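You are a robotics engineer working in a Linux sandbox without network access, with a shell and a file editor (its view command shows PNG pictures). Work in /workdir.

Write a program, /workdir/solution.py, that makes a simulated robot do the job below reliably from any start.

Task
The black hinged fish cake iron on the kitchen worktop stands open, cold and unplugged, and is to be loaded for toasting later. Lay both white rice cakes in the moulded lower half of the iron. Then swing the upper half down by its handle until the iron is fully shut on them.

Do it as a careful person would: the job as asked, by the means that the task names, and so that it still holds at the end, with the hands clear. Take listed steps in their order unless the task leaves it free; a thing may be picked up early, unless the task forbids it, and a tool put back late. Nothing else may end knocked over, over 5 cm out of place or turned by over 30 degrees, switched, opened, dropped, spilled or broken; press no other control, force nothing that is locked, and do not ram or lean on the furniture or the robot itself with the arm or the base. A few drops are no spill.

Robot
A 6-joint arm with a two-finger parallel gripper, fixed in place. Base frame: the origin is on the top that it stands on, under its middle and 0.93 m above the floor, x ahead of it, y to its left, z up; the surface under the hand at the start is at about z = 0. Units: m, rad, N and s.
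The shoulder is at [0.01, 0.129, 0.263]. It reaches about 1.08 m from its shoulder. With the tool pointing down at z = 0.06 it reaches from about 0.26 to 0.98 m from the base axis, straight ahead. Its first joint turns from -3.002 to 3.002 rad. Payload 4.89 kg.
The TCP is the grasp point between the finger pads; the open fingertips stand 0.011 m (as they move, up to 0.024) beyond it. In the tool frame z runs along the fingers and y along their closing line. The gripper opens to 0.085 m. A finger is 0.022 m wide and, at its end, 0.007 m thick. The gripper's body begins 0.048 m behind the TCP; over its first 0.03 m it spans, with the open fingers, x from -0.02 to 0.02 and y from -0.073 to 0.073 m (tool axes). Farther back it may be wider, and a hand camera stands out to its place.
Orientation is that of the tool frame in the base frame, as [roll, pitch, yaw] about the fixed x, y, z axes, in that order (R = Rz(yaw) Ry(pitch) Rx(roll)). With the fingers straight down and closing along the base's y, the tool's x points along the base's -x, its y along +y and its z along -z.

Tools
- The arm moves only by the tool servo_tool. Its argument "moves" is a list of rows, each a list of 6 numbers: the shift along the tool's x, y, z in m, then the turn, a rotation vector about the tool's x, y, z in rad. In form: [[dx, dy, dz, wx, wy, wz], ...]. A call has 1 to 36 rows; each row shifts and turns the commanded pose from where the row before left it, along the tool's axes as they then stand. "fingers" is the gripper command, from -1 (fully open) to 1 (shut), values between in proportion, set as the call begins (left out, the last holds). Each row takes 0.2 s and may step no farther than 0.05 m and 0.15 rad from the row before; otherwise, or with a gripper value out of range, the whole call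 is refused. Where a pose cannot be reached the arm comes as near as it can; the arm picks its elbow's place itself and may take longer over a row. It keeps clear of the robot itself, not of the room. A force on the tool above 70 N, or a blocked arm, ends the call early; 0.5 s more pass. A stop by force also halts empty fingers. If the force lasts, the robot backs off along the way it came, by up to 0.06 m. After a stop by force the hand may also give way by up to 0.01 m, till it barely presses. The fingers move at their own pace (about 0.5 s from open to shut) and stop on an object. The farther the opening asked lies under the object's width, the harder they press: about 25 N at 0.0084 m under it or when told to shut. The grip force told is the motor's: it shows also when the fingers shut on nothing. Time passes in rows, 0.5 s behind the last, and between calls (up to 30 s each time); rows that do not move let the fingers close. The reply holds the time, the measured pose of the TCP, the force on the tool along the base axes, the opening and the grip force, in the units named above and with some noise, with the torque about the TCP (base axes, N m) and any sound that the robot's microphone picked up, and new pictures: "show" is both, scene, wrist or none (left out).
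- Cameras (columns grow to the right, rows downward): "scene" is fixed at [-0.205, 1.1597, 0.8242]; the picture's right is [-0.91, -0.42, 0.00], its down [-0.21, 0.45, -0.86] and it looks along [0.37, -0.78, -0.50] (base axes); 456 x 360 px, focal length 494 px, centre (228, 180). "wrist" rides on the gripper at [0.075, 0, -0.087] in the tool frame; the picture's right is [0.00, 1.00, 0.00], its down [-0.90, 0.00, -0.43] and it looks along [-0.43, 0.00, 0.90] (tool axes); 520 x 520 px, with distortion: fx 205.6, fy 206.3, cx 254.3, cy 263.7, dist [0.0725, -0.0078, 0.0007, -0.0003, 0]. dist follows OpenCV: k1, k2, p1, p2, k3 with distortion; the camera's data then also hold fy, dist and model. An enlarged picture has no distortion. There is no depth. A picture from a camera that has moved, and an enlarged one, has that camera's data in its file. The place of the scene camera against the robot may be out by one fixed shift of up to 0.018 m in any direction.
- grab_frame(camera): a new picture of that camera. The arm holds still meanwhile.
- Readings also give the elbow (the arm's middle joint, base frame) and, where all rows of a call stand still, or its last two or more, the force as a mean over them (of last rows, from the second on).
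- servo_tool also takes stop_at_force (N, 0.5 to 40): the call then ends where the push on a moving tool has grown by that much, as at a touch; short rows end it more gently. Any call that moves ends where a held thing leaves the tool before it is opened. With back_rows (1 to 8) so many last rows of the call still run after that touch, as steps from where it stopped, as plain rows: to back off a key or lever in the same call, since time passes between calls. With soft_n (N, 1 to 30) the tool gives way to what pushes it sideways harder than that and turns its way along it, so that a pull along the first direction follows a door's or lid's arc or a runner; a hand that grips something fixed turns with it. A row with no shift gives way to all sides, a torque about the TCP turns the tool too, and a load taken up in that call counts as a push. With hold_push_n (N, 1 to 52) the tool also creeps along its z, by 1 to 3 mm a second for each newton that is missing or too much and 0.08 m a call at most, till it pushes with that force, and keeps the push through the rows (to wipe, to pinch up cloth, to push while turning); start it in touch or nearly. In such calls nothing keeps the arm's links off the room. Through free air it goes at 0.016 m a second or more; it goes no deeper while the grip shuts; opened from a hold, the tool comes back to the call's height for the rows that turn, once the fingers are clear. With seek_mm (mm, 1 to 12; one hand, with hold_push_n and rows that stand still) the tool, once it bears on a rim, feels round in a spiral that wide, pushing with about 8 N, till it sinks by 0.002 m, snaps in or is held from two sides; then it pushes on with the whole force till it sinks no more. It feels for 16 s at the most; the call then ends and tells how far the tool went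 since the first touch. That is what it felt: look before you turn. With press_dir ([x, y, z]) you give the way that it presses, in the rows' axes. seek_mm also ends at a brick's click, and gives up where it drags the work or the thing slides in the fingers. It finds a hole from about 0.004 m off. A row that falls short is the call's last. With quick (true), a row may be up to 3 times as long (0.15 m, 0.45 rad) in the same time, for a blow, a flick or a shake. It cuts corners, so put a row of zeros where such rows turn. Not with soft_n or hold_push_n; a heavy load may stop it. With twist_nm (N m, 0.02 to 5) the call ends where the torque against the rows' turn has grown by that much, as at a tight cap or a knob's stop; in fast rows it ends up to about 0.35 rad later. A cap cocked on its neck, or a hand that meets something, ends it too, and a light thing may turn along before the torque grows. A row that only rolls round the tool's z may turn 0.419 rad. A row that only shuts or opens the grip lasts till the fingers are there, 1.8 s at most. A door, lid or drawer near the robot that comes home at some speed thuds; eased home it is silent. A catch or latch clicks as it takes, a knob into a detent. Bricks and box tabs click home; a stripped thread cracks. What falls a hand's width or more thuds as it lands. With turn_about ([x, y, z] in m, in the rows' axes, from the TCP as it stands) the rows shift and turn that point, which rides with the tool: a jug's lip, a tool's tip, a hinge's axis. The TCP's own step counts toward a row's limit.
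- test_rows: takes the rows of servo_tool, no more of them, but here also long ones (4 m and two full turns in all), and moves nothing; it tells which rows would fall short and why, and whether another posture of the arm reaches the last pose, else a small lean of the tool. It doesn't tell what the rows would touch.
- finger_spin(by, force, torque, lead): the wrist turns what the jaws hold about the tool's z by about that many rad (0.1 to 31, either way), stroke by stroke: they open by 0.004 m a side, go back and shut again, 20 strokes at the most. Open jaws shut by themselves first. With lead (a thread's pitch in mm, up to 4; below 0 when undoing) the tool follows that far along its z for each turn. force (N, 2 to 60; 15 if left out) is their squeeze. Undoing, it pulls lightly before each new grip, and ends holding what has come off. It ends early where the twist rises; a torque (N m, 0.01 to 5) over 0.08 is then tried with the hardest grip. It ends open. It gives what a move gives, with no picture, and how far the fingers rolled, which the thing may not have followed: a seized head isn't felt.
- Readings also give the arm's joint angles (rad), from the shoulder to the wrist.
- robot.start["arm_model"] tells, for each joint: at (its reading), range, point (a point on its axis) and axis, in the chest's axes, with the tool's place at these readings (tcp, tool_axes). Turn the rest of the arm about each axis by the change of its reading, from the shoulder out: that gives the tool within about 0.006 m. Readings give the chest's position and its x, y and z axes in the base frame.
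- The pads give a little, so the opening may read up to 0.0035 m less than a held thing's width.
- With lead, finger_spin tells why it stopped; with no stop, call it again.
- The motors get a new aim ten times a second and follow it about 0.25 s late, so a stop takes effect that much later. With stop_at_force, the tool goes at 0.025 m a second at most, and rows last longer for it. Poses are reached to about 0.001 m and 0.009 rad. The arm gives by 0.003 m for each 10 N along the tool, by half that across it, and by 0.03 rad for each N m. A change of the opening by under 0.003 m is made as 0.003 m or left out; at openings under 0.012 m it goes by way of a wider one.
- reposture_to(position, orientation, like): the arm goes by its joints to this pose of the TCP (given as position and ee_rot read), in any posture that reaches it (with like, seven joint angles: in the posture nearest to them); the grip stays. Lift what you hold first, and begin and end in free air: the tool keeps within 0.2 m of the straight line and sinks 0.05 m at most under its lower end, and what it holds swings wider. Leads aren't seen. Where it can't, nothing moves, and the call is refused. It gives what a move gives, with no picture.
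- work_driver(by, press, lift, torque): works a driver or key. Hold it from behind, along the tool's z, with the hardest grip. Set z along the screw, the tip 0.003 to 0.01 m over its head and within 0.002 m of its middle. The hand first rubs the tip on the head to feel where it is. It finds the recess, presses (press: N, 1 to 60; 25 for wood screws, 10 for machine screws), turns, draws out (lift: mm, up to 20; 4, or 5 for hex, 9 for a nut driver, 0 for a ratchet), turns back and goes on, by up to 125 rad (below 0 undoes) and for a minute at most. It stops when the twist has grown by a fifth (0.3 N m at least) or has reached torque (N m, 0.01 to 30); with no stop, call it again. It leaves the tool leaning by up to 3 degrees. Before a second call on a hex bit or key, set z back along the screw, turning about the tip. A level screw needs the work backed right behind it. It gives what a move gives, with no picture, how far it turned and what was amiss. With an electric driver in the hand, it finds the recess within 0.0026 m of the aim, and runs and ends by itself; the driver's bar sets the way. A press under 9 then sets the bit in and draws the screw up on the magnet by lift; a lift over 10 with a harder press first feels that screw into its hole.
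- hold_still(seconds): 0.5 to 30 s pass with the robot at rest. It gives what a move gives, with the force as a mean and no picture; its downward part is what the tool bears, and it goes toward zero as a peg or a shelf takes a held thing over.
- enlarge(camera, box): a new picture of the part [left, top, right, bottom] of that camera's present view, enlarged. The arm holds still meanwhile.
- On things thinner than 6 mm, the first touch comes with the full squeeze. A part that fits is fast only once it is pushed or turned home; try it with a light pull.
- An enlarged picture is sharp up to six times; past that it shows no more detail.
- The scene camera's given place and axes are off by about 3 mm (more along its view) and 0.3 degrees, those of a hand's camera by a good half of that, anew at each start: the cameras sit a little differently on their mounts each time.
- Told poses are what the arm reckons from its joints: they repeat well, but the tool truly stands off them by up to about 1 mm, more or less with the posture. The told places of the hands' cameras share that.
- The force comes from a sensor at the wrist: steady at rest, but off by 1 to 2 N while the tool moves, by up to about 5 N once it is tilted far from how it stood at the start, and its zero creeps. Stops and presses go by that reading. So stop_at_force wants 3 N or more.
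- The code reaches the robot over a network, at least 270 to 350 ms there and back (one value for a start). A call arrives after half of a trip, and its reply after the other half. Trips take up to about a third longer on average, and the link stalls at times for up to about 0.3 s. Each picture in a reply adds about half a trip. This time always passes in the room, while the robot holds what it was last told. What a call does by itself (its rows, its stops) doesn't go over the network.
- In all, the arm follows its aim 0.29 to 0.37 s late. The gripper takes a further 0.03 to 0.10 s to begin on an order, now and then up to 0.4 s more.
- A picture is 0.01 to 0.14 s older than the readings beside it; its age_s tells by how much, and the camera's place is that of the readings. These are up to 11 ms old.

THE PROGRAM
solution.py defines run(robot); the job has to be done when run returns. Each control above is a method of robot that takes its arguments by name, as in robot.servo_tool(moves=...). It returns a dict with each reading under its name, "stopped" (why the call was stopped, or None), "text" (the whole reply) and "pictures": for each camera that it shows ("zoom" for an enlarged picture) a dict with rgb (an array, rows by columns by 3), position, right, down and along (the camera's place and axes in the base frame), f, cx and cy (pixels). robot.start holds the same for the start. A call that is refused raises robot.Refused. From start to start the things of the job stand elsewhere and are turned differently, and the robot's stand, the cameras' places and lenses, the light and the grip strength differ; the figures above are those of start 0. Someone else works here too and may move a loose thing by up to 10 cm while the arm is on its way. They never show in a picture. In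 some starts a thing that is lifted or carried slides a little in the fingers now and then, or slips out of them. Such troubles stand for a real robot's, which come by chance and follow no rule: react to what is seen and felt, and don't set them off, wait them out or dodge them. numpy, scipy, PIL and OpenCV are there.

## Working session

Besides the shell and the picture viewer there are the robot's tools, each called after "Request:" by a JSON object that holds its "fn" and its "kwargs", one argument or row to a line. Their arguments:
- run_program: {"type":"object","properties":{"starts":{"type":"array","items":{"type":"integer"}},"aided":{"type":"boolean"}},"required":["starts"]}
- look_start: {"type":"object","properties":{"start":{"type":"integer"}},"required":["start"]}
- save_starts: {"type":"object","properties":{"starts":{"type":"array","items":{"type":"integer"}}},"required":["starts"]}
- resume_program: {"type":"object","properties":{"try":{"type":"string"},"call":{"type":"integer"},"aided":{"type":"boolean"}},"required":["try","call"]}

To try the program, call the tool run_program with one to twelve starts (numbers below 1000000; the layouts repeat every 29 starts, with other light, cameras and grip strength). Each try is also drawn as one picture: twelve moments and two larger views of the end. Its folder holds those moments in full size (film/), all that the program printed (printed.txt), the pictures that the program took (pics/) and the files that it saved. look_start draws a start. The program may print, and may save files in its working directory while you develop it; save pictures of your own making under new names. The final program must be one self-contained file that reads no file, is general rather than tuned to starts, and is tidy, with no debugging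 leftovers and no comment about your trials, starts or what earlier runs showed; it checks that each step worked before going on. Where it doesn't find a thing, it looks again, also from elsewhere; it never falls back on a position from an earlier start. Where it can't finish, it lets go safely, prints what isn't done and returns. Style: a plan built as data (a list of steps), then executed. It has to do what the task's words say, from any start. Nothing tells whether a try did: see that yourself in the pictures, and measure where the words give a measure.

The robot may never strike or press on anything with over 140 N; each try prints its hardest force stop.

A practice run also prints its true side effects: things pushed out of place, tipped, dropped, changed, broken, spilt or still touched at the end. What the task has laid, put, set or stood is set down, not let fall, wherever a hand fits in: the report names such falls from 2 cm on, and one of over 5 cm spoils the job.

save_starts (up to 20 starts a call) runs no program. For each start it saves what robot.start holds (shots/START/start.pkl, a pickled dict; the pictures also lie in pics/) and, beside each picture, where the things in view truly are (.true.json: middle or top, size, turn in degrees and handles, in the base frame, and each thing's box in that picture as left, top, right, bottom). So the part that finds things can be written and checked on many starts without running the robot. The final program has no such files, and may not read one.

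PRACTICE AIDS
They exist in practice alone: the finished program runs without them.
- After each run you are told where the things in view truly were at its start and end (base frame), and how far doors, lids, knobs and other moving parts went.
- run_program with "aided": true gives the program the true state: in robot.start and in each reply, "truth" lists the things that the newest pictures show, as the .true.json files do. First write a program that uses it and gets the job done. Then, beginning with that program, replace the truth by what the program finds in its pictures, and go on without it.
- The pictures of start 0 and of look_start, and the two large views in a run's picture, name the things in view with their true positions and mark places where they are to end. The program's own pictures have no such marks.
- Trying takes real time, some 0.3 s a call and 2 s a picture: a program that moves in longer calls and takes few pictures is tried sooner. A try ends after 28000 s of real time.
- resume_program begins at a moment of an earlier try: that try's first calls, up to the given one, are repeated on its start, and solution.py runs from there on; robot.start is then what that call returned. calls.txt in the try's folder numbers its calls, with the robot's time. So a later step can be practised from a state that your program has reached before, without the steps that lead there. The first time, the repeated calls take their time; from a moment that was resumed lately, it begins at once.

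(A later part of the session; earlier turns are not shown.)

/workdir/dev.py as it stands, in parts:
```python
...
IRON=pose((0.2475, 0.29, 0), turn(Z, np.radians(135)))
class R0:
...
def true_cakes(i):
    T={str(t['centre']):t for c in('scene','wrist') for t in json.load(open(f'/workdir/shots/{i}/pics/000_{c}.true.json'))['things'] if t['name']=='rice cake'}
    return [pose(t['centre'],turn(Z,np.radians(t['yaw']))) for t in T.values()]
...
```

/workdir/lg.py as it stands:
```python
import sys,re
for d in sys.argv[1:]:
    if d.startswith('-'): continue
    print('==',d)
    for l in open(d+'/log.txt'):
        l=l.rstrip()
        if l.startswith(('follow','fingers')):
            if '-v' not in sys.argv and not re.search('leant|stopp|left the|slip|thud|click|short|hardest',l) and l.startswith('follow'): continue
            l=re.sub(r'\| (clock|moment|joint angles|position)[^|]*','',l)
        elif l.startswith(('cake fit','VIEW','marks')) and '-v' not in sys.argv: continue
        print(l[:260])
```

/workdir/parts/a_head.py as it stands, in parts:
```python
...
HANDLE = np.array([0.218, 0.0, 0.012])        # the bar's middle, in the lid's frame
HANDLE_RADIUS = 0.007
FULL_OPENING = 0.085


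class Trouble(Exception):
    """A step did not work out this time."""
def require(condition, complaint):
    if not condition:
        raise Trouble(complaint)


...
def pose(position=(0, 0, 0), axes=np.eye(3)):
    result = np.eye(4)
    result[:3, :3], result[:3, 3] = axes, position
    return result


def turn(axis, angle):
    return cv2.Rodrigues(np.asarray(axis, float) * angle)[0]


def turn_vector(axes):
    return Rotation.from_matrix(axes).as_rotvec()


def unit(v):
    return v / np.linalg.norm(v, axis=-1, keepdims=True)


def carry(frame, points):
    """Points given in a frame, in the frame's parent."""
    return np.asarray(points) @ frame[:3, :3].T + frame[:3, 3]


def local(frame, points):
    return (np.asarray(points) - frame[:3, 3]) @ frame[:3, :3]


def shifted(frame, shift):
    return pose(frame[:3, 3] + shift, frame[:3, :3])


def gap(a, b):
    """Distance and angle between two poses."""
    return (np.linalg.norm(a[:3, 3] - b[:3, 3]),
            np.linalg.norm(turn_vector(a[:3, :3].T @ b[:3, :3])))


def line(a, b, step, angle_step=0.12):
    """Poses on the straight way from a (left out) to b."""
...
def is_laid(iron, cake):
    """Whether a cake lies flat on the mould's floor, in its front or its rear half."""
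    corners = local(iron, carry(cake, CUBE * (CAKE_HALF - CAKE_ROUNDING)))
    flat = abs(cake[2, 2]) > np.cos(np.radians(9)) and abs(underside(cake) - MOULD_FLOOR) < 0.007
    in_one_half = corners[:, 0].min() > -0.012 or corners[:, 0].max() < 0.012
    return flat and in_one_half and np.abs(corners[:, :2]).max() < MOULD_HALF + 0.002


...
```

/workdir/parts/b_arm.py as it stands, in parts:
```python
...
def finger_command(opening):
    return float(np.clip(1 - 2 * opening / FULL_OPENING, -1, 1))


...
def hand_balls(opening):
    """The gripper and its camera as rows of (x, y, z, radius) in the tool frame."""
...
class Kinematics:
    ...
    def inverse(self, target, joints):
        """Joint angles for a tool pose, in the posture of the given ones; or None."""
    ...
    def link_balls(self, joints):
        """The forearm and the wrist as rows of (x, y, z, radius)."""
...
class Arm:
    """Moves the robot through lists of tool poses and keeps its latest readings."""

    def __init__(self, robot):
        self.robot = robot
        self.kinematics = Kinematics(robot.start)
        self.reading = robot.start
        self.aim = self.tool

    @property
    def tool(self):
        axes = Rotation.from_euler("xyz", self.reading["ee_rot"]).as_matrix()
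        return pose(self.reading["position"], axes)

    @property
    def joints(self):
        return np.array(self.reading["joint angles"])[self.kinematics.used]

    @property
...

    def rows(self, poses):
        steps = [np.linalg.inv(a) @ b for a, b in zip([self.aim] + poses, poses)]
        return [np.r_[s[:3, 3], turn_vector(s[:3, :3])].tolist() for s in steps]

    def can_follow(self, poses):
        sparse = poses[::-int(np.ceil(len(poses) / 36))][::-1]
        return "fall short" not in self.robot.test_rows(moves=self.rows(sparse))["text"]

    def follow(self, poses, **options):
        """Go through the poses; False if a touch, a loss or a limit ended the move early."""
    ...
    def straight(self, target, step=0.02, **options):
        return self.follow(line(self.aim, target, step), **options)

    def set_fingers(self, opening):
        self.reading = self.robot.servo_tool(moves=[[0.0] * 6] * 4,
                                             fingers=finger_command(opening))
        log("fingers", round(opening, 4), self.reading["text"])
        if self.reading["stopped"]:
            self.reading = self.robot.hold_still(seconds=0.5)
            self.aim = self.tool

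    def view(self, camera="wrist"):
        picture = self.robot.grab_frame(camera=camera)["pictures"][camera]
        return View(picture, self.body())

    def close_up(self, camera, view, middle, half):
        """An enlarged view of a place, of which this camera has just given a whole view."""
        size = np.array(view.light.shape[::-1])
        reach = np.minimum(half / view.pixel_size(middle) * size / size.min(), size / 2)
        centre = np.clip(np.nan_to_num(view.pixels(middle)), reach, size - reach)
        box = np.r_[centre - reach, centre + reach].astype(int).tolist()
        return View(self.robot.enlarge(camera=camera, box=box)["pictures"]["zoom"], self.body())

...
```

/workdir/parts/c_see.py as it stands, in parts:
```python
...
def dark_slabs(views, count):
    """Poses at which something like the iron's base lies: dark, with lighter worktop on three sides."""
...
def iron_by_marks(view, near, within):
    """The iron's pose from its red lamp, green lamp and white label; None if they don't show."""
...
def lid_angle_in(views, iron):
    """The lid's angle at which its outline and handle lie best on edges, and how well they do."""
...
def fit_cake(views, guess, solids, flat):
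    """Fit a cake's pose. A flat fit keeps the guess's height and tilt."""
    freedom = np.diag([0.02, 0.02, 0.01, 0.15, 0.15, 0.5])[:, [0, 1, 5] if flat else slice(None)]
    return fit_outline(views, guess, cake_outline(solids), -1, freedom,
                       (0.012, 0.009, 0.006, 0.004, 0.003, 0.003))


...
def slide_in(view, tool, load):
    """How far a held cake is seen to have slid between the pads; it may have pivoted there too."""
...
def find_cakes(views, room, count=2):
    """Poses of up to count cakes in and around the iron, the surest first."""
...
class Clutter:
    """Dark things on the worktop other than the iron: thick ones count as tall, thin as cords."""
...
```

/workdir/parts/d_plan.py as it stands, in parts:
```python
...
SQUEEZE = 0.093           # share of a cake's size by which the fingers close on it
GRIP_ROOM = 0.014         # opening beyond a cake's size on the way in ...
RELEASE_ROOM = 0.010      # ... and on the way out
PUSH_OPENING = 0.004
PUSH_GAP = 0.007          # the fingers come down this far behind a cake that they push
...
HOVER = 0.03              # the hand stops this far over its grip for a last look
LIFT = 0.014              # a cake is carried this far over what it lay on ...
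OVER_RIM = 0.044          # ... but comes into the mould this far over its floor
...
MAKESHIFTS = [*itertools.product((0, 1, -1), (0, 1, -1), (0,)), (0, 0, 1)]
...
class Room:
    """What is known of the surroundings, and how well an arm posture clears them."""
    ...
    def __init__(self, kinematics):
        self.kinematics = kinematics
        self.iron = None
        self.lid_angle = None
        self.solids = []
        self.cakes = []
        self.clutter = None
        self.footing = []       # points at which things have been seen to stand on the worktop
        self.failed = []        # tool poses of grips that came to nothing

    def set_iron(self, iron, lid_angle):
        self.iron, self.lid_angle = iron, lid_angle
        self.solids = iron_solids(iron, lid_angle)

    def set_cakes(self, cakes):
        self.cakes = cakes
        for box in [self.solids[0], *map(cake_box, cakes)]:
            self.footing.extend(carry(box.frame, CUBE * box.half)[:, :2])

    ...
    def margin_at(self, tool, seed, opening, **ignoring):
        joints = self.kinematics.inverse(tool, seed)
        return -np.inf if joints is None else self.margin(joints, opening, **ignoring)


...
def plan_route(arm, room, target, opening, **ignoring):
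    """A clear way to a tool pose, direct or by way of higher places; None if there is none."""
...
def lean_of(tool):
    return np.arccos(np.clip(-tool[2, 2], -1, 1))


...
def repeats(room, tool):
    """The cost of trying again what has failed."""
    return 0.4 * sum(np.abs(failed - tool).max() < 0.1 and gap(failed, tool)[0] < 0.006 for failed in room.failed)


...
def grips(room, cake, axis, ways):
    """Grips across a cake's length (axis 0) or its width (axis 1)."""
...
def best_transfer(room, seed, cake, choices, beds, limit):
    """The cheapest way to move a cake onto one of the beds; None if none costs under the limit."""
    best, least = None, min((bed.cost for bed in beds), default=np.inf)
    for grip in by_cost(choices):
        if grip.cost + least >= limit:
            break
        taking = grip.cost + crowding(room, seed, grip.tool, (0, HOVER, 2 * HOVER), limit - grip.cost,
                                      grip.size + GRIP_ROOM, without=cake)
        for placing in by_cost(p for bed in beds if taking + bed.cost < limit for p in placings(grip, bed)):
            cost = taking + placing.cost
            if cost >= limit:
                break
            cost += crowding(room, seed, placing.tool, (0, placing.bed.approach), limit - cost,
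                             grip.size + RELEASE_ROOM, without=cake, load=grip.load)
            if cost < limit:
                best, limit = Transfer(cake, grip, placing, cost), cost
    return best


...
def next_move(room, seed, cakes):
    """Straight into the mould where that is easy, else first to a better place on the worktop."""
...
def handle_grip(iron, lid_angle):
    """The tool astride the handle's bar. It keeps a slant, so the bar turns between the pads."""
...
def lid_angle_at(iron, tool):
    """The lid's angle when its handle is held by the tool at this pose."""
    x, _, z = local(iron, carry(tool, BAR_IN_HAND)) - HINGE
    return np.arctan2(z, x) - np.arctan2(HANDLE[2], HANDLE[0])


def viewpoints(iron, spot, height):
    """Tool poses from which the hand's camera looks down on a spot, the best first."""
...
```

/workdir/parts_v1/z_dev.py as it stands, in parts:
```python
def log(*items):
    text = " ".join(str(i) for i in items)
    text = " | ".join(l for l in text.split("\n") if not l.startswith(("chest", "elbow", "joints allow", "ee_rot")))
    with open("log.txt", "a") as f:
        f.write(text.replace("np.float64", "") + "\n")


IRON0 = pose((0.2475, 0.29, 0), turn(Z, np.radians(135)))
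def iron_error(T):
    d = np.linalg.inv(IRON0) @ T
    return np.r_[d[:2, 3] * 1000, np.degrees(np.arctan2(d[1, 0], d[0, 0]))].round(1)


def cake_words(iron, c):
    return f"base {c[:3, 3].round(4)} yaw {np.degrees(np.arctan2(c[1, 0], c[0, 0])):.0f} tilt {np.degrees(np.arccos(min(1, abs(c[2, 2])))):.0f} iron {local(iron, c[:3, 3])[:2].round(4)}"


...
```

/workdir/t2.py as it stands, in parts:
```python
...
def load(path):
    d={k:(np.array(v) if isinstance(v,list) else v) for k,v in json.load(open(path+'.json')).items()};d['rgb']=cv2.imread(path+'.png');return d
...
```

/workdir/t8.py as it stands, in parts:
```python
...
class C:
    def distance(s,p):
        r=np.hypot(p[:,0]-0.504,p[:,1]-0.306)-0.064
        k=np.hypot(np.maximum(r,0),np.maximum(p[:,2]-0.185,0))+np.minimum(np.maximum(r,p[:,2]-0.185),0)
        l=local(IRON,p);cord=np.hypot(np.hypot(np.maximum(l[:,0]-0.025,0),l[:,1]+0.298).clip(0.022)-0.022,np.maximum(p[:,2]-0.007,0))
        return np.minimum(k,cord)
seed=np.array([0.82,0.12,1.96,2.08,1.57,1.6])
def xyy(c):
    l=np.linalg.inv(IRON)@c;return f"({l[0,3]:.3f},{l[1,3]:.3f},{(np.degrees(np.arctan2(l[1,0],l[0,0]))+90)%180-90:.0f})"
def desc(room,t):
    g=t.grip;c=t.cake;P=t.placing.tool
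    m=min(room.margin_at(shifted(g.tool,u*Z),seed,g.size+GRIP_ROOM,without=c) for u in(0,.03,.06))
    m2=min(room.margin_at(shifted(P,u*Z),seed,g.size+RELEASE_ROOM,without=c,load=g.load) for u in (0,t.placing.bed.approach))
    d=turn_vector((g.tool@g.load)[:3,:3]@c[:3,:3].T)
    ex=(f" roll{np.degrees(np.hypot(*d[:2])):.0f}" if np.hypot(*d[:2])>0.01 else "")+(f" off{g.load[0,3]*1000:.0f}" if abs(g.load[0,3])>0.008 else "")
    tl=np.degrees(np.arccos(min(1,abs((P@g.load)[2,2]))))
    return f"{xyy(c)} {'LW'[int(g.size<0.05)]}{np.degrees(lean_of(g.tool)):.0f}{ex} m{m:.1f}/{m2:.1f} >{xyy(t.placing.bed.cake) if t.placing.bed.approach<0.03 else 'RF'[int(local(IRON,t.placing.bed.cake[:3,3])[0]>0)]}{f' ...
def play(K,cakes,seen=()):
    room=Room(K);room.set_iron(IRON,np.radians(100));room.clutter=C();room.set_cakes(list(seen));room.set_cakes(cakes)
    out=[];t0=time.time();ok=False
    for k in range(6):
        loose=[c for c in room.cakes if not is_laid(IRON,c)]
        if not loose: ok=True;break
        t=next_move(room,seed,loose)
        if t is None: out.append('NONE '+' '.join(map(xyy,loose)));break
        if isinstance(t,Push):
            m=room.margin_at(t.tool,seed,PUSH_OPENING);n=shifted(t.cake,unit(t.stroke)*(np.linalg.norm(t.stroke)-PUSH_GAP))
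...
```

```bash
cd /workdir && cat > t16.py <<'E'
from t8 import *
K=Arm(R0(11)).kinematics
cakes=true_cakes(11)
room=Room(K);room.set_iron(IRON,np.radians(100));room.clutter=C()
c=[c for c in cakes if local(IRON,c[:3,3])[0]<0][0]
room.set_cakes(cakes);room.set_cakes([c])
print(xyy(c))
res=[]
for axis in (0,1):
  for g in grips(room,c,axis,MAKESHIFTS):
    op=g.size+GRIP_ROOM
    ms=[room.margin_at(shifted(g.tool,u*Z),seed,op,without=c) for u in (0,.03,.06)]
    j=K.inverse(g.tool,seed)
    if j is None: continue
    hand,links=hand_balls(op),K.link_balls(j)
    cen=np.vstack([carry(g.tool,hand[:,:3]),links[:,:3]]);r=np.r_[hand[:,3],links[:,3]]
    w=np.r_[np.where(hand[:, 3] < 0.008, 0.008, 0.014), np.full(len(links), 0.016)]
    cl=room.distance(cen,c)-r
    k=np.argmin(cl/w)
    res.append((min(ms),axis,np.degrees(lean_of(g.tool)).round(),g.cost,np.round(ms,2),k,len(hand),r[k],local(IRON,cen[k]).round(3),local(IRON,g.tool[:3,3]-g.tool[:3,2]*0.1).round(3)))
for r in sorted(res,key=lambda r:-r[0])[:14]: print(r)
E
python t16.py; python lg.py runs/009_start11 2>/dev/null | head -40
```

```text
(-0.047,-0.150,83)
(np.float64(0.05705405595164481), 0, np.float64(48.0), np.float64(1.9303071823965556), array([0.06, 0.56, 2.19]), np.int64(14), 47, np.float64(0.01), array([ 0.001, -0.101,  0.059]), array([ 0.046, -0.169,  0.093]))
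(np.float64(0.03317198099308934), 0, np.float64(48.0), np.float64(1.9303071823965556), array([0.03, 0.56, 2.19]), np.int64(32), 47, np.float64(0.01), array([ 0.001, -0.101,  0.059]), array([ 0.046, -0.169,  0.093]))
(np.float64(0.027601155820071367), 0, np.float64(40.0), np.float64(1.769873891707759), array([0.03, 0.84, 2.4 ]), np.int64(32), 47, np.float64(0.01), array([-0.005, -0.1  ,  0.063]), array([ 0.034, -0.168,  0.104]))
(np.float64(0.027295192645921014), 0, np.float64(40.0), np.float64(1.769873891707759), array([0.03, 0.84, 2.4 ]), np.int64(14), 47, np.float64(0.01), array([-0.005, -0.1  ,  0.063]), array([ 0.034, -0.168,  0.104]))
(np.float64(-0.011189656945149435), 0, np.float64(32.0), np.float64(1.6386011281978146), array([-0.01,  0.99,  2.52]), np.int64(32), 47, np.float64(0.01), array([-0.011, -0.1  ,  0.065]), array([ 0.021, -0.167,  0.112]))
(np.float64(-0.011202695188641238), 0, np.float64(32.0), np.float64(1.6386011281978146), array([-0.01,  0.99,  2.52]), np.int64(14), 47, np.float64(0.01), array([-0.011, -0.1  ,  0.065]), array([ 0.021, -0.167,  0.112]))
(np.float64(-0.018816098882763085), 0, np.float64(48.0), np.float64(1.2303071823965557), array([-0.02,  0.51,  2.15]), np.int64(32), 47, np.float64(0.01), array([-0.008, -0.1  ,  0.059]), array([ 0.037, -0.168,  0.093]))
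(np.float64(-0.021725549951644833), 0, np.float64(48.0), np.float64(1.2303071823965557), array([-0.02,  0.51,  2.15]), np.int64(14), 47, np.float64(0.01), array([-0.008, -0.1  ,  0.059]), array([ 0.037, -0.168,  0.093]))
(np.float64(-0.050743470617138804), 0, np.float64(40.0), np.float64(1.069873891707759), array([-0.05,  0.8 ,  2.36]), np.int64(32), 47, np.float64(0.01), array([-0.014, -0.099,  0.063]), array([ 0.025, -0.167,  0.104]))
(np.float64(-0.051137470845310985), 0, np.float64(40.0), np.float64(1.069873891707759), array([-0.05,  0.8 ,  2.36]), np.int64(14), 47, np.float64(0.01), array([-0.014, -0.099,  0.063]), array([ 0.025, -0.167,  0.104]))
(np.float64(-0.08953536078441705), 0, np.float64(32.0), np.float64(0.9386011281978146), array([-0.09,  0.92,  2.14]), np.int64(32), 47, np.float64(0.01), array([-0.02 , -0.099,  0.065]), array([ 0.012, -0.166,  0.112]))
(np.float64(-0.08955360364119658), 0, np.float64(32.0), np.float64(0.9386011281978146), array([-0.09,  0.92,  2.01]), np.int64(14), 47, np.float64(0.01), array([-0.02 , -0.099,  0.065]), array([ 0.012, -0.166,  0.112]))
(np.float64(-0.0971574116450458), 0, np.float64(48.0), np.float64(1.9303071823965556), array([-0.1 ,  0.47,  2.11]), np.int64(32), 47, np.float64(0.01), array([-0.017, -0.099,  0.059]), array([ 0.028, -0.167,  0.093]))
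(np.float64(-0.10057041119833068), 0, np.float64(48.0), np.float64(1.9303071823965556), array([-0.1 ,  0.47,  2.11]), np.int64(14), 47, np.float64(0.01), array([-0.017, -0.099,  0.059]), array([ 0.028, -0.167,  0.093]))
== runs/009_start11
  truth [([0.387, 0.363, 0.008], -142.0, 0), ([0.293, 0.456, 0.008], 160.0, 0)]
  truth [([0.387, 0.363, 0.008], -142.0, 0), ([0.293, 0.456, 0.008], 160.0, 0)]
spotted [ 2.1 -2.8  0.4] ((0.1308996938995747), np.float32(0.71205366))
  truth [([0.387, 0.363, 0.008], -142.0, 0), ([0.293, 0.456, 0.008], 160.0, 0)]
iron [-2.6 -1.9  0.3]
  truth [([0.387, 0.363, 0.008], -142.0, 0), ([0.293, 0.456, 0.008], 160.0, 0)]
cakes ['base [0.3889 0.3647 0.008 ] yaw 38 tilt 0 iron [-0.0454 -0.1506]', 'base [0.2957 0.4569 0.008 ] yaw -19 tilt 0 iron [ 0.0857 -0.1506]']
transfer -0.11703520476965472 1 0.06 15.999999999999995
  truth [([0.387, 0.363, 0.008], -142.0, 0), ([0.293, 0.456, 0.008], 160.0, 0)]
hover base [0.295  0.4544 0.008 ] yaw -20 tilt 0 iron [ 0.0845 -0.1484] ((1.0), 1.0) 0.0025750158181786723 0.011357076841633897
fingers 0.0545 clock: 41.9 | wrist_force: [0.1, -1.3, 0.8] | mean force: [0.26, -0.91, 1.48] | width: 0.0556 | grip_force: 1.3 
fingers 0.0515 clock: 43.7 | wrist_force: [0.3, -0.7, 2.7] | mean force: [0.25, -0.87, 2.09] | width: 0.0528 | grip_force: 3.0 
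  truth [([0.387, 0.363, 0.008], -142.0, 0), ([0.226, 0.313, 0.088], -135.0, 0)]
in hand ((0.9403666084787498), 0.6) [-0.0002 -0.0009  0.0014] [-0.6  2.6 -0.3]
follow 15 {'stop_at_force': 3} [0.0016 0.0025] clock: 54.6 | wrist_force: [0.8, -1.3, -0.3] | width: 0.0528 | grip_force: 2.1 | stopped in row 15: the force on the tool changed by as much as was asked; the commanded pose now lies on the row's line, as far alon
fingers 0.068 clock: 56.4 | wrist_force: [0.9, -1.5, 0.1] | mean force: [0.62, -1.33, 0.01] | width: 0.0684 | grip_force: 0.0 
  truth [([0.387, 0.363, 0.008], -142.0, 0), ([0.226, 0.313, 0.046], -135.0, 0)]
iron [-2.4 -2.2  0.3]
  truth [([0.387, 0.363, 0.008], -142.0, 0), ([0.226, 0.313, 0.046], -135.0, 0)]
cakes ['base [0.2296 0.3143 0.046 ] yaw 45 tilt 0 iron [ 0.0323 -0.0025]', 'base [0.3894 0.3643 0.008 ] yaw 38 tilt 0 iron [-0.0463 -0.1504]']
transfer -1.7131607274990948 -1 0.06 40.37261706930502
  truth [([0.387, 0.363, 0.008], -142.0, 0), ([0.226, 0.313, 0.046], -135.0, 0)]
hover base [0.3852 0.363  0.008 ] yaw 38 tilt 0 iron [-0.0442 -0.1465] ((1.0), 1.0) 0.00443243564074758 0.0004526127905093076
fingers 0.0545 clock: 85.9 | wrist_force: [0.6, -1.0, 3.1] | mean force: [0.74, -1.01, 3.21] | width: 0.0548 | grip_force: 1.2 
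fingers 0.0515 clock: 87.8 | wrist_force: [1.0, -0.7, 3.4] | mean force: [0.87, -0.71, 3.5] | width: 0.0524 | grip_force: 2.0 
fingers 0.0485 clock: 89.6 | wrist_force: [0.9, -0.9, 3.8] | mean force: [1.13, -0.88, 4.08] | width: 0.0492 | grip_force: 2.1 
fingers 0.0455 clock: 90.7 | wrist_force: [0.9, -1.5, 2.5] | mean force: [1.11, -1.29, 2.84] | width: 0.046 | grip_force: 1.1 | stopped in row 2: the held thing left the tool; the commanded pose is now the measured one
TROUBLE the fingers found no rice cake
  truth [([0.385, 0.353, 0.008], -137.0, 0), ([0.226, 0.313, 0.046], -135.0, 0)]
iron [-2.4 -2.1  0.4]
  truth [([0.385, 0.353, 0.008], -137.0, 0), ([0.226, 0.313, 0.046], -135.0, 0)]
cakes ['base [0.2294 0.3142 0.046 ] yaw 45 tilt 0 iron [ 0.0323 -0.0024]', 'base [0.387  0.3538 0.008 ] yaw 43 tilt 0 iron [-0.052  -0.1414]']
transfer -4.292175795189358 -1 0.04 40.37261706930502
  truth [([0.385, 0.353, 0.008], -137.0, 0), ([0.226, 0.313, 0.046], -135.0, 0)]
hover base [0.3848 0.3497 0.008 ] yaw 43 tilt 0 iron [-0.0534 -0.1369] ((1.0), 1.0) 0.004704454754680033 0.0017831142925097733
fingers 0.0345 clock: 121.4 | wrist_force: [1.2, -0.8, 5.1] | mean force: [1.16, -1.13, 4.47] | width: 0.036 | grip_force: 3.5 
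  truth [([0.272, 0.269, 0.091], -119.0, 3), ([0.226, 0.313, 0.046], -135.0, 0)]
in hand ((0.8091740827076137), 0.4) [-0.0016 -0.0002  0.0004] [-0.5 -2.5 -1. ]
fingers 0.048 clock: 133.0 | wrist_force: [1.2, -1.5, 2.0] | mean force: [1.19, -1.74, 1.93] | width: 0.0488 | grip_force: 0.0 
```

```bash
cd /workdir && cat > parts/e_job.py <<'E'

# ---------------------------------------------------------------- the job

LOOK_HEIGHT = 0.21
LOOKOUTS = [(0.05, -0.18, 0), (0.05, 0.16, 0), (0.0, -0.30, 0), (0.12, -0.08, 0)]    # in the iron's frame
HANDLE_OPENING = 0.040
STAND_OFF = pose((0, 0, -0.06))
HOLDING = 0.35            # least grip force (N) that means something is between the pads
FIRM_ENOUGH = 0.7         # grip force (N) that carries a cake
CUT_SHORT = "the move was cut short"


class Job:
    def __init__(self, robot):
        self.arm = Arm(robot)
        self.room = Room(self.arm.kinematics)
        self.way_out = None       # where the hand backs off to from among things
        self.taken = None         # the transfer under way, while the hand has its cake

    # Moving

    def travel(self, targets, opening=None, **ignoring):
        """Go to the first of these tool poses to which there is a clear way; False if stopped short."""
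        fingers = {"fingers": finger_command(opening)} if opening else {}
        for target in targets:
            route = plan_route(self.arm, self.room, target, opening or self.arm.opening, **ignoring)
            if route:
                return self.arm.follow(route, **fingers)
        raise Trouble("there is no clear way for the arm")

    def look_down(self, spot, height=LOOK_HEIGHT):
        require(self.travel(viewpoints(self.room.iron, spot, height), FULL_OPENING), CUT_SHORT)
        return self.arm.view()

    def back_off(self):
        way_out, self.way_out = self.way_out, None
        if way_out is not None:
            any(self.arm.straight(way_out, step=0.012) for _ in range(3))

    def let_go(self):
        """Put back a cake that is still held, loosen the fingers and back off."""
        arm = self.arm
        if self.taken and arm.grips_with(HOLDING):
            source = self.taken.grip.tool
            self.back_off()
            with contextlib.suppress(Trouble):
                self.carry_to(shifted(source, LIFT * Z))
            self.lower(pose([*arm.aim[:2, 3], source[2, 3]], arm.aim[:3, :3]))
        if arm.grips_with(HOLDING):
            arm.set_fingers(min(arm.opening + 1.5 * RELEASE_ROOM, FULL_OPENING))
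        self.taken = None
        self.back_off()

    # Looking

    def spot_iron(self):
        """Find the iron from afar, swinging the hand's camera round until it shows."""
        arm, room = self.arm, self.room
        if room.iron is not None:
            self.travel(viewpoints(room.iron, carry(room.iron, 0.1 * X), 0.36), FULL_OPENING)
        home = arm.aim
        for swing in (0, 1.0, -1.0):
            if swing:
                require(arm.straight(home @ pose(axes=turn(Z, swing))), CUT_SHORT)
            views = {camera: arm.view(camera) for camera in ("wrist", "scene")}
            for slab in dark_slabs(list(views.values()), 3):
                middle = slab[:3, 3]
                close_ups = [arm.close_up(camera, view, middle + 0.1 * Z, 0.24)
                             for camera, view in views.items()]
                for view in close_ups:
                    iron = iron_by_marks(view, middle, 0.07)
                    if iron is not None:
                        log("spotted", iron_error(iron))
                        room.set_iron(iron, room.lid_angle)
                        return
        raise Trouble("the iron is not to be seen")

    def survey(self):
        """Place the iron exactly, then look from other places until both cakes have shown."""
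        room = self.room
        room.cakes = []
        views = [self.look_down(carry(room.iron, 0.05 * X))]
        iron = iron_by_marks(views[0], room.iron[:3, 3], 0.12)
        if iron is None:
            self.spot_iron()
            raise Trouble("the iron was not where it had been seen")
        log("iron", iron_error(iron))
        room.set_iron(iron, room.lid_angle)
        loose = [cake[:3, 3] for cake in find_cakes(views, room) if not is_laid(iron, cake)]
        spots = [np.mean(loose, 0)] if loose else []
        cakes = []
        for spot in spots + list(carry(iron, LOOKOUTS)):
            with contextlib.suppress(Trouble):
                views.append(self.look_down(spot))
                cakes = max(find_cakes(views[-2:], room), cakes, key=len)
            if len(cakes) == 2:
                break
        room.set_cakes(cakes)
        room.clutter = Clutter(views, iron, cakes)
        log("cakes", [cake_words(iron, cake) for cake in room.cakes])

    def sees_iron_and_cakes(self):
        require(self.room.iron is not None, "the iron has not been found")
        self.survey()
        return len(self.room.cakes) == 2

    def has_laid(self, count):
        self.survey()
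        return sum(is_laid(self.room.iron, cake) for cake in self.room.cakes) >= count

    # The cakes

    def move_cake(self):
        """Lay a loose cake in the mould or, if it is hard to get at, bring it to a better place."""
        room = self.room
        loose = [cake for cake in room.cakes if not is_laid(room.iron, cake)]
        require(loose, "no loose rice cake is to be seen")
        move = next_move(room, self.arm.joints, loose)
        require(move, "there is no room to move a rice cake")
        log("move", move_words(room, self.arm.joints, move))
        if isinstance(move, Push):
            self.push(move)
        else:
            self.pick_up(move)
            self.set_down(move)

    def come_down(self, cake, tool, opening):
        """Bring the fingers down beside a cake, correcting their pose by a last look at it."""
        arm, room = self.arm, self.room
        room.tried.append(tool)
        require(self.travel([shifted(tool, 2 * HOVER * Z)], opening), CUT_SHORT)
        self.way_out = arm.aim
        require(arm.straight(shifted(tool, HOVER * Z)), CUT_SHORT)
        seen = fit_cake([arm.view()], cake, room.solids, True)
        distance, angle = gap(seen.frame, cake)
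        log("hover", cake_words(room.iron, seen.frame), np.round(seen[1:], 2), np.round([distance, angle], 4))
        require(seen.support > 0.6 and distance < 0.009 and angle < 0.15,
                "the rice cake is no longer where it was seen")
        tool = seen.frame @ np.linalg.inv(cake) @ tool
        above = shifted(tool, 0.8 * HOVER * Z)
        require(arm.follow(line(arm.aim, above, 0.01) + line(above, tool, 0.0024), stop_at_force=4),
                "the fingers met something beside the rice cake")
        return tool

    def push(self, move):
        arm = self.arm
        tool = self.come_down(move.cake, move.tool, PUSH_OPENING)
        arm.straight(shifted(tool, move.stroke), step=0.005, stop_at_force=5)
        arm.straight(shifted(arm.aim, -0.6 * PUSH_GAP * unit(move.stroke)))
        self.way_out = shifted(arm.aim, HOVER * Z)
        self.back_off()

    def pick_up(self, transfer):
        arm, grip = self.arm, transfer.grip
        tool = self.come_down(transfer.cake, grip.tool, grip.size + GRIP_ROOM)
        # Tightening in steps dents a cake, so the fingers always close on it in one go.
        arm.set_fingers(grip.size * (1 - SQUEEZE))
        if not arm.grips_with(FIRM_ENOUGH):
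            arm.set_fingers(grip.size + RELEASE_ROOM)
            arm.set_fingers(grip.size * (1 - 1.27 * SQUEEZE))
        require(arm.grips_with(HOLDING), "the fingers found no rice cake")
        self.taken, self.way_out = transfer, shifted(tool, LIFT * Z)
        self.back_off()

    def carry_to(self, tool):
        """Carry the held cake; a move that ended as it slid in the fingers is taken up again."""
        for _ in range(4):
            require(self.arm.grips_with(HOLDING), "the rice cake slipped out")
            arrived = self.travel([tool], without=self.taken.cake, load=self.taken.grip.load)
            if arrived and self.arm.grips_with(HOLDING):
                return
        raise Trouble("the rice cake could not be carried")

    def set_down(self, transfer):
        arm, grip = self.arm, transfer.grip
        tool, approach = transfer.placing.tool, transfer.placing.bed.approach * Z
        self.carry_to(shifted(tool, approach))
        slide = slide_in(arm.view(), arm.tool, grip.load) * (1, 1, 0)
        if np.linalg.norm(slide) > 0.004:
            tool = shifted(tool, -slide)
            self.carry_to(shifted(tool, approach))
        self.lower(tool)
        self.taken = None
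        arm.set_fingers(grip.size + RELEASE_ROOM)
        self.back_off()

    def lower(self, tool):
        """Bring a held cake down gently till it rests."""
        arm, near = self.arm, shifted(tool, 0.012 * Z)
        self.way_out = shifted(tool, OVER_RIM * Z)
        for _ in range(4):
            quick = line(arm.aim, near, 0.005) if arm.aim[2, 3] > near[2, 3] else [arm.aim]
            arm.follow(quick + line(quick[-1], shifted(tool, -0.001 * Z), 0.0015), stop_at_force=3)
            if arm.tool[2, 3] < tool[2, 3] + 0.006 or not arm.grips_with(HOLDING):
                return

    # The lid

    def shut_lid(self):
        arm, room = self.arm, self.room
        require(self.travel([handle_grip(room.iron, room.lid_angle) @ STAND_OFF], HANDLE_OPENING), CUT_SHORT)
        self.way_out = arm.aim
        log("lid before", lid_angle_in([arm.view()], room.iron))
        swing = [handle_grip(room.iron, angle) for angle in np.linspace(room.lid_angle, np.radians(6), 36)]
        closing = [handle_grip(room.iron, angle) for angle in np.radians(np.linspace(6, -4, 18))]
        require(arm.can_follow(swing + closing), "the arm cannot follow the lid's arc")
        require(arm.straight(swing[0], step=0.005, stop_at_force=6), "the fingers met something by the handle")
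        arm.set_fingers(0)
        require(abs(arm.opening - 2 * HANDLE_RADIUS) < 0.004, "the fingers missed the handle")
        try:
            require(arm.follow(swing[1:]), "the lid's swing was cut short")
            arm.follow(closing, stop_at_force=8)
        finally:
            self.way_out = arm.tool @ STAND_OFF
            room.set_iron(room.iron, lid_angle_at(room.iron, arm.tool))
        log("lid felt", np.degrees(room.lid_angle))
        arm.set_fingers(0.030)
        self.back_off()

    def lid_is_shut(self):
        room = self.room
        views = [self.arm.view()]
        views.append(self.look_down(carry(room.iron, (0.10, -0.15, 0))))
        log("lid after", lid_angle_in(views[:1], room.iron), lid_angle_in(views[1:], room.iron), lid_angle_in(views, room.iron))
        return room.lid_angle < np.radians(1.5)


Step = namedtuple("Step", "words act check tries")

PLAN = [
    Step("find the open iron and both rice cakes", Job.spot_iron, Job.sees_iron_and_cakes, 3),
    Step("lay the first rice cake in the mould", Job.move_cake, lambda job: job.has_laid(1), 12),
    Step("lay the second rice cake in the mould", Job.move_cake, lambda job: job.has_laid(2), 12),
    Step("swing the lid shut by its handle and take the hand clear", Job.shut_lid, Job.lid_is_shut, 3),
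]


def attempt(job, work):
    """The result of a piece of work; None, with the hand freed, if it ran into trouble."""
    try:
        return work(job)
    except (Trouble, job.arm.robot.Refused) as trouble:
        print(f"  trouble: {trouble}")
        log("TROUBLE", trouble)
        with contextlib.suppress(Trouble, job.arm.robot.Refused):
            job.let_go()
        return None


def run(robot):
    job = Job(robot)
    for number, step in enumerate(PLAN):
        for _ in range(step.tries):
            attempt(job, step.act)
            if attempt(job, step.check):
                print(f"done: {step.words}")
                break
        else:
            print("NOT done: " + "; ".join(left.words for left in PLAN[number:]))
            return
E
python - <<'E'
p='/workdir/parts/b_arm.py';s=open(p).read()
old=s[s.index("    @property\n    def squeeze"):s.index("    def rows(self")]
s=s.replace(old,"")
s=s.replace('''        if self.reading["stopped"]:
            self.reading = self.robot.hold_still(seconds=0.5)
            self.aim = self.tool
''','''        if self.reading["stopped"]:
            self.reading = self.robot.hold_still(seconds=0.5)
            self.aim = self.tool

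    def grips_with(self, force):
        """Whether the grip is this firm. Its reading is noisy, so a low one is taken again."""
        for _ in range(2):
            if self.reading["grip_force"] < force:
                self.reading = self.robot.hold_still(seconds=0.5)
                log("again", self.reading["grip_force"], self.reading["width"])
        return self.reading["grip_force"] >= force
''')
open(p,'w').write(s)
p='/workdir/parts/d_plan.py';s=open(p).read()
s=s.replace("self.failed = []        # tool poses of grips that came to nothing","self.tried = []         # tool poses at which the hand has gone for a cake")
s=s.replace("return 0.4 * sum(np.abs(failed - tool).max() < 0.1 and gap(failed, tool)[0] < 0.006 for failed in room.failed)","return 0.4 * sum(np.abs(tried - tool).max() < 0.1 and gap(tried, tool)[0] < 0.006 for tried in room.tried)")
s=s.replace("self.lid_angle = None","self.lid_angle = LID_STOP")
s=s.replace("(0, placing.bed.approach), limit - cost","(0, OVER_RIM), limit - cost")
open(p,'w').write(s)
p='/workdir/parts/a_head.py';s=open(p).read()
s=s.replace("HANDLE_RADIUS = 0.007\n","HANDLE_RADIUS = 0.007\nLID_STOP = np.radians(100)                    # how far the hinge opens\n")
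open(p,'w').write(s)
p='/workdir/parts/z_dev.py';s=open(p).read()
s+='''

def xyy(c):
    l = np.linalg.inv(IRON0) @ c
    return f"({l[0,3]:.3f},{l[1,3]:.3f},{l[2,3]:.3f},{(np.degrees(np.arctan2(l[1,0],l[0,0]))+90)%180-90:.0f})"


def move_words(room, seed, t):
    c = t.cake
    if isinstance(t, Push):
        return f"{xyy(c)} PUSH lean{np.degrees(lean_of(t.tool)):.0f} m{room.margin_at(t.tool, seed, PUSH_OPENING):.1f} >{xyy(shifted(c, t.stroke))} c{t.cost:.1f}"
    g, P = t.grip, t.placing.tool
    m = min(room.margin_at(shifted(g.tool, u * Z), seed, g.size + GRIP_ROOM, without=c) for u in (0, .03, .06))
    m2 = min(room.margin_at(shifted(P, u * Z), seed, g.size + RELEASE_ROOM, without=c, load=g.load) for u in (0, OVER_RIM))
    d = turn_vector((g.tool @ g.load)[:3, :3] @ c[:3, :3].T)
    ex = (f" roll{np.degrees(np.hypot(*d[:2])):.0f}" if np.hypot(*d[:2]) > 0.01 else "") + (f" off{g.load[0,3]*1000:.0f}" if abs(g.load[0, 3]) > 0.008 else "")
    tl = np.degrees(np.arccos(min(1, abs((P @ g.load)[2, 2]))))
    return f"{xyy(c)} {'LW'[int(g.size<0.05)]}{np.degrees(lean_of(g.tool)):.0f}{ex} m{m:.1f}/{m2:.1f} >{xyy(t.placing.bed.cake)}{f' tilt{tl:.0f}' if tl>1 else ''} c{t.cost:.1f}"
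'''
open(p,'w').write(s)
E
sh build.sh; cat > lg.py <<'E'
import sys,re
V='-v' in sys.argv;S='-s' in sys.argv
for d in sys.argv[1:]:
    if d.startswith('-'): continue
    print('==',d);last=None
    for l in open(d+'/log.txt'):
        l=l.rstrip()
        if l.startswith(('follow','fingers')):
            if not V and not re.search('leant|stopp|left the|slip|thud|click|short|hardest',l) and l.startswith('follow'): continue
            l=re.sub(r'\| (clock|moment|joint angles|position|mean force)[^|]*','',l)
            l=re.sub(r'; the commanded pose.*','',l)
            l=l.replace('the force on the tool changed by as much as was asked','FORCE')
        elif l.startswith(('cake fit','VIEW','marks')) and not V: continue
        elif l.startswith('  truth') and not V:
            if l==last: continue
            last=l
        if S and not l.startswith(('move','TROUBLE','lid felt')) and 'left the' not in l: continue
        print(l[:230])
E
```

```text
(no output)
```

Request:
{"fn": "run_program", "kwargs": {
  "starts": [11,3,27],
  "aided": true
}}

```text
start 11: the program ran to its end; ended at 172 s after 76 calls; force stops 0; side effects: none; picture: runs/017_start11/film.png
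truly, at the start (base frame, m): rice cake middle [0.387, 0.363, 0.008], turned -142.0 degrees; fish cake iron top [0.247, 0.29, 0.038], turned -135.0 degrees; rice cake middle [0.293, 0.456, 0.008], turned 160.0 degrees; fish cake iron lid middle [0.333, 0.205, 0.168], turned to 100.0 degrees (shut 0.0, open 100.0); fish cake iron bake button middle [0.129, 0.323, 0.042], slid to -0.0 (shut 0.0, open 0.003)
truly, at the end (base frame, m): rice cake middle [0.231, 0.306, 0.046], turned -135.0 degrees; fish cake iron top [0.248, 0.289, 0.038], turned -135.0 degrees; rice cake middle [0.276, 0.264, 0.046], turned -134.0 degrees; fish cake iron lid middle [0.244, 0.293, 0.078], turned to -0.0 degrees (shut 0.0, open 100.0); fish cake iron middle [0.241, 0.296, 0.035], turned -135.0 degrees; fish cake iron bake button middle [0.13, 0.322, 0.042], slid to -0.0 (shut 0.0, open 0.003); kettle lid middle [0.504, 0.306, 0.174], turned -135.0 degrees; electric kettle middle [0.5, 0.302, 0.092], turned -135.0 degrees; kettle base cord middle [0.516, 0.418, 0.008]; fish cake iron cord middle [0.4, 0.214, 0.031]; kettle base middle [0.504, 0.306, 0.006], turned -135.0 degrees; electric kettle switch middle [0.556, 0.358, 0.029], turned to 0.1 degrees (shut 0.0, open 18.0); fish cake iron plug middle [0.445, 0.177, 0.015], turned -135.0 degrees; kettle base plug middle [0.626, 0.322, 0.01], turned 45.0 degrees; toaster oven door middle [0.364, 0.05, 0.123], turned to -0.0 degrees (shut 0.0, open 88.0)
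truly, parts that move: fish cake iron lid turns from 0 (shut) to 100 (open) degrees: 100 at the start, -0 to 100 on the way, -0 at the end; fish cake iron bake button slides from 0 (shut) to 3 (open) mm: -0 at the start, -0 to -0 on the way, -0 at the end; toaster oven door turns from 0 (shut) to 88 (open) degrees: -0 at the start, -0 to -0 on the way, -0 at the end; electric kettle switch turns from 0 (shut) to 18 (open) degrees: 0.1 at the start, 0.1 to 0.1 on the way, 0.1 at the end; toaster oven crumb tray slides from 0 (shut) to 150 (open) mm: 0 at the start, 0 to 0 on the way, 0 at the end; toaster oven heat dial turns from 0 (shut) to 210 (open) degrees: 0 at the start, 0 to 0 on the way, 0 at the end; toaster oven timer dial turns from 0 (shut) to 270 (open) degrees: 0 at the start, 0 to 0 on the way, 0 at the end
done: find the open iron and both rice cakes
done: lay the first rice cake in the mould
done: lay the second rice cake in the mould
done: swing the lid shut by its handle and take the hand clear

start 3: the program ran to its end; ended at 191 s after 94 calls; force stops 0; side effects: none; picture: runs/017_start3/film.png
truly, at the start (base frame, m): rice cake middle [0.326, 0.46, 0.008], turned 173.0 degrees; fish cake iron top [0.247, 0.29, 0.038], turned -135.0 degrees; rice cake middle [0.388, 0.384, 0.008], turned -28.0 degrees; fish cake iron lid middle [0.333, 0.205, 0.168], turned to 100.0 degrees (shut 0.0, open 100.0)
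truly, at the end (base frame, m): rice cake middle [0.271, 0.269, 0.046], turned -134.0 degrees; fish cake iron top [0.247, 0.29, 0.038], turned -135.0 degrees; rice cake middle [0.225, 0.313, 0.046], turned -134.0 degrees; fish cake iron lid middle [0.243, 0.294, 0.078], turned to -0.0 degrees (shut 0.0, open 100.0); fish cake iron middle [0.24, 0.297, 0.035], turned -135.0 degrees; fish cake iron bake button middle [0.129, 0.323, 0.042], slid to -0.0 (shut 0.0, open 0.003); kettle lid middle [0.504, 0.306, 0.174], turned -135.0 degrees; electric kettle middle [0.5, 0.302, 0.092], turned -135.0 degrees; kettle base cord middle [0.516, 0.418, 0.008]; fish cake iron cord middle [0.4, 0.215, 0.03]; kettle base middle [0.504, 0.306, 0.006], turned -135.0 degrees; electric kettle switch middle [0.556, 0.358, 0.029], turned to 0.1 degrees (shut 0.0, open 18.0); fish cake iron plug middle [0.445, 0.177, 0.015], turned -135.0 degrees; kettle base plug middle [0.626, 0.322, 0.01], turned 45.0 degrees; toaster oven door middle [0.364, 0.05, 0.123], turned to -0.0 degrees (shut 0.0, open 88.0)
truly, parts that move: fish cake iron lid turns from 0 (shut) to 100 (open) degrees: 100 at the start, -0 to 100 on the way, -0 at the end; fish cake iron bake button slides from 0 (shut) to 3 (open) mm: -0 at the start, -0 to -0 on the way, -0 at the end; toaster oven door turns from 0 (shut) to 88 (open) degrees: -0 at the start, -0 to -0 on the way, -0 at the end; electric kettle switch turns from 0 (shut) to 18 (open) degrees: 0.1 at the start, 0.1 to 0.1 on the way, 0.1 at the end; toaster oven heat dial turns from 0 (shut) to 210 (open) degrees: 0 at the start, 0 to 0 on the way, 0 at the end; toaster oven timer dial turns from 0 (shut) to 270 (open) degrees: 0 at the start, 0 to 0 on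 the way, 0 at the end; toaster oven crumb tray slides from 0 (shut) to 150 (open) mm: 0 at the start, 0 to 0 on the way, 0 at the end
done: find the open iron and both rice cakes
  trouble: the rice cake is no longer where it was seen
done: lay the first rice cake in the mould
done: lay the second rice cake in the mould
done: swing the lid shut by its handle and take the hand clear

start 27: the program ran to its end; ended at 246 s after 119 calls; force stops 0; side effects: none; picture: runs/017_start27/film.png
truly, at the start (base frame, m): rice cake middle [0.312, 0.441, 0.008], turned 52.0 degrees; fish cake iron top [0.247, 0.29, 0.038], turned -135.0 degrees; rice cake middle [0.373, 0.552, 0.008], turned 142.0 degrees; fish cake iron lid middle [0.333, 0.205, 0.168], turned to 100.0 degrees (shut 0.0, open 100.0); kettle lid middle [0.504, 0.306, 0.174], turned -135.0 degrees; electric kettle middle [0.5, 0.302, 0.092], turned -135.0 degrees; left wall cupboard door middle [0.467, 0.171, 0.76], turned to 0.0 degrees (shut 0.0, open 92.0); toaster oven door middle [0.364, 0.05, 0.123], turned to -0.0 degrees (shut 0.0, open 88.0); fish cake iron cord middle [0.4, 0.215, 0.03]; fish cake iron middle [0.24, 0.297, 0.035], turned -135.0 degrees; fish cake iron plug middle [0.445, 0.177, 0.015], turned -135.0 degrees; kettle base middle [0.504, 0.306, 0.006], turned -135.0 degrees; electric kettle switch middle [0.556, 0.358, 0.029], turned to 0.1 degrees (shut 0.0, open 18.0); fish cake iron bake button middle [0.129, 0.323, 0.042], slid to -0.0 (shut 0.0, open 0.003)
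truly, at the end (base frame, m): rice cake middle [0.273, 0.263, 0.046], turned -134.0 degrees; fish cake iron top [0.247, 0.29, 0.038], turned -135.0 degrees; fish cake iron lid middle [0.243, 0.293, 0.078], turned to -0.0 degrees (shut 0.0, open 100.0); fish cake iron middle [0.24, 0.297, 0.035], turned -135.0 degrees; fish cake iron bake button middle [0.129, 0.322, 0.042], slid to -0.0 (shut 0.0, open 0.003); kettle lid middle [0.504, 0.306, 0.174], turned -135.0 degrees; electric kettle middle [0.5, 0.302, 0.092], turned -135.0 degrees; kettle base cord middle [0.516, 0.418, 0.008]; fish cake iron cord middle [0.4, 0.215, 0.03]; kettle base middle [0.504, 0.306, 0.006], turned -135.0 degrees; electric kettle switch middle [0.556, 0.358, 0.029], turned to 0.1 degrees (shut 0.0, open 18.0); fish cake iron plug middle [0.445, 0.177, 0.015], turned -135.0 degrees; kettle base plug middle [0.626, 0.322, 0.01], turned 45.0 degrees; toaster oven door middle [0.364, 0.05, 0.123], turned to -0.0 degrees (shut 0.0, open 88.0)
truly, parts that move: fish cake iron lid turns from 0 (shut) to 100 (open) degrees: 100 at the start, -0 to 100 on the way, -0 at the end; left wall cupboard door turns from 0 (shut) to 92 (open) degrees: 0 at the start, 0 to 0 on the way, 0 at the end; toaster oven door turns from 0 (shut) to 88 (open) degrees: -0 at the start, -0 to -0 on the way, -0 at the end; electric kettle switch turns from 0 (shut) to 18 (open) degrees: 0.1 at the start, 0.1 to 0.1 on the way, 0.1 at the end; fish cake iron bake button slides from 0 (shut) to 3 (open) mm: -0 at the start, -0 to -0 on the way, -0 at the end; toaster oven heat dial turns from 0 (shut) to 210 (open) degrees: 0 at the start, 0 to 0 on the way, 0 at the end; toaster oven timer dial turns from 0 (shut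) to 270 (open) degrees: 0 at the start, 0 to 0 on the way, 0 at the end; toaster oven crumb tray slides from 0 (shut) to 150 (open) mm: 0 at the start, 0 to 0 on the way, 0 at the end
done: find the open iron and both rice cakes
done: lay the first rice cake in the mould
  trouble: the rice cake is no longer where it was seen
done: lay the second rice cake in the mould
done: swing the lid shut by its handle and take the hand clear
```

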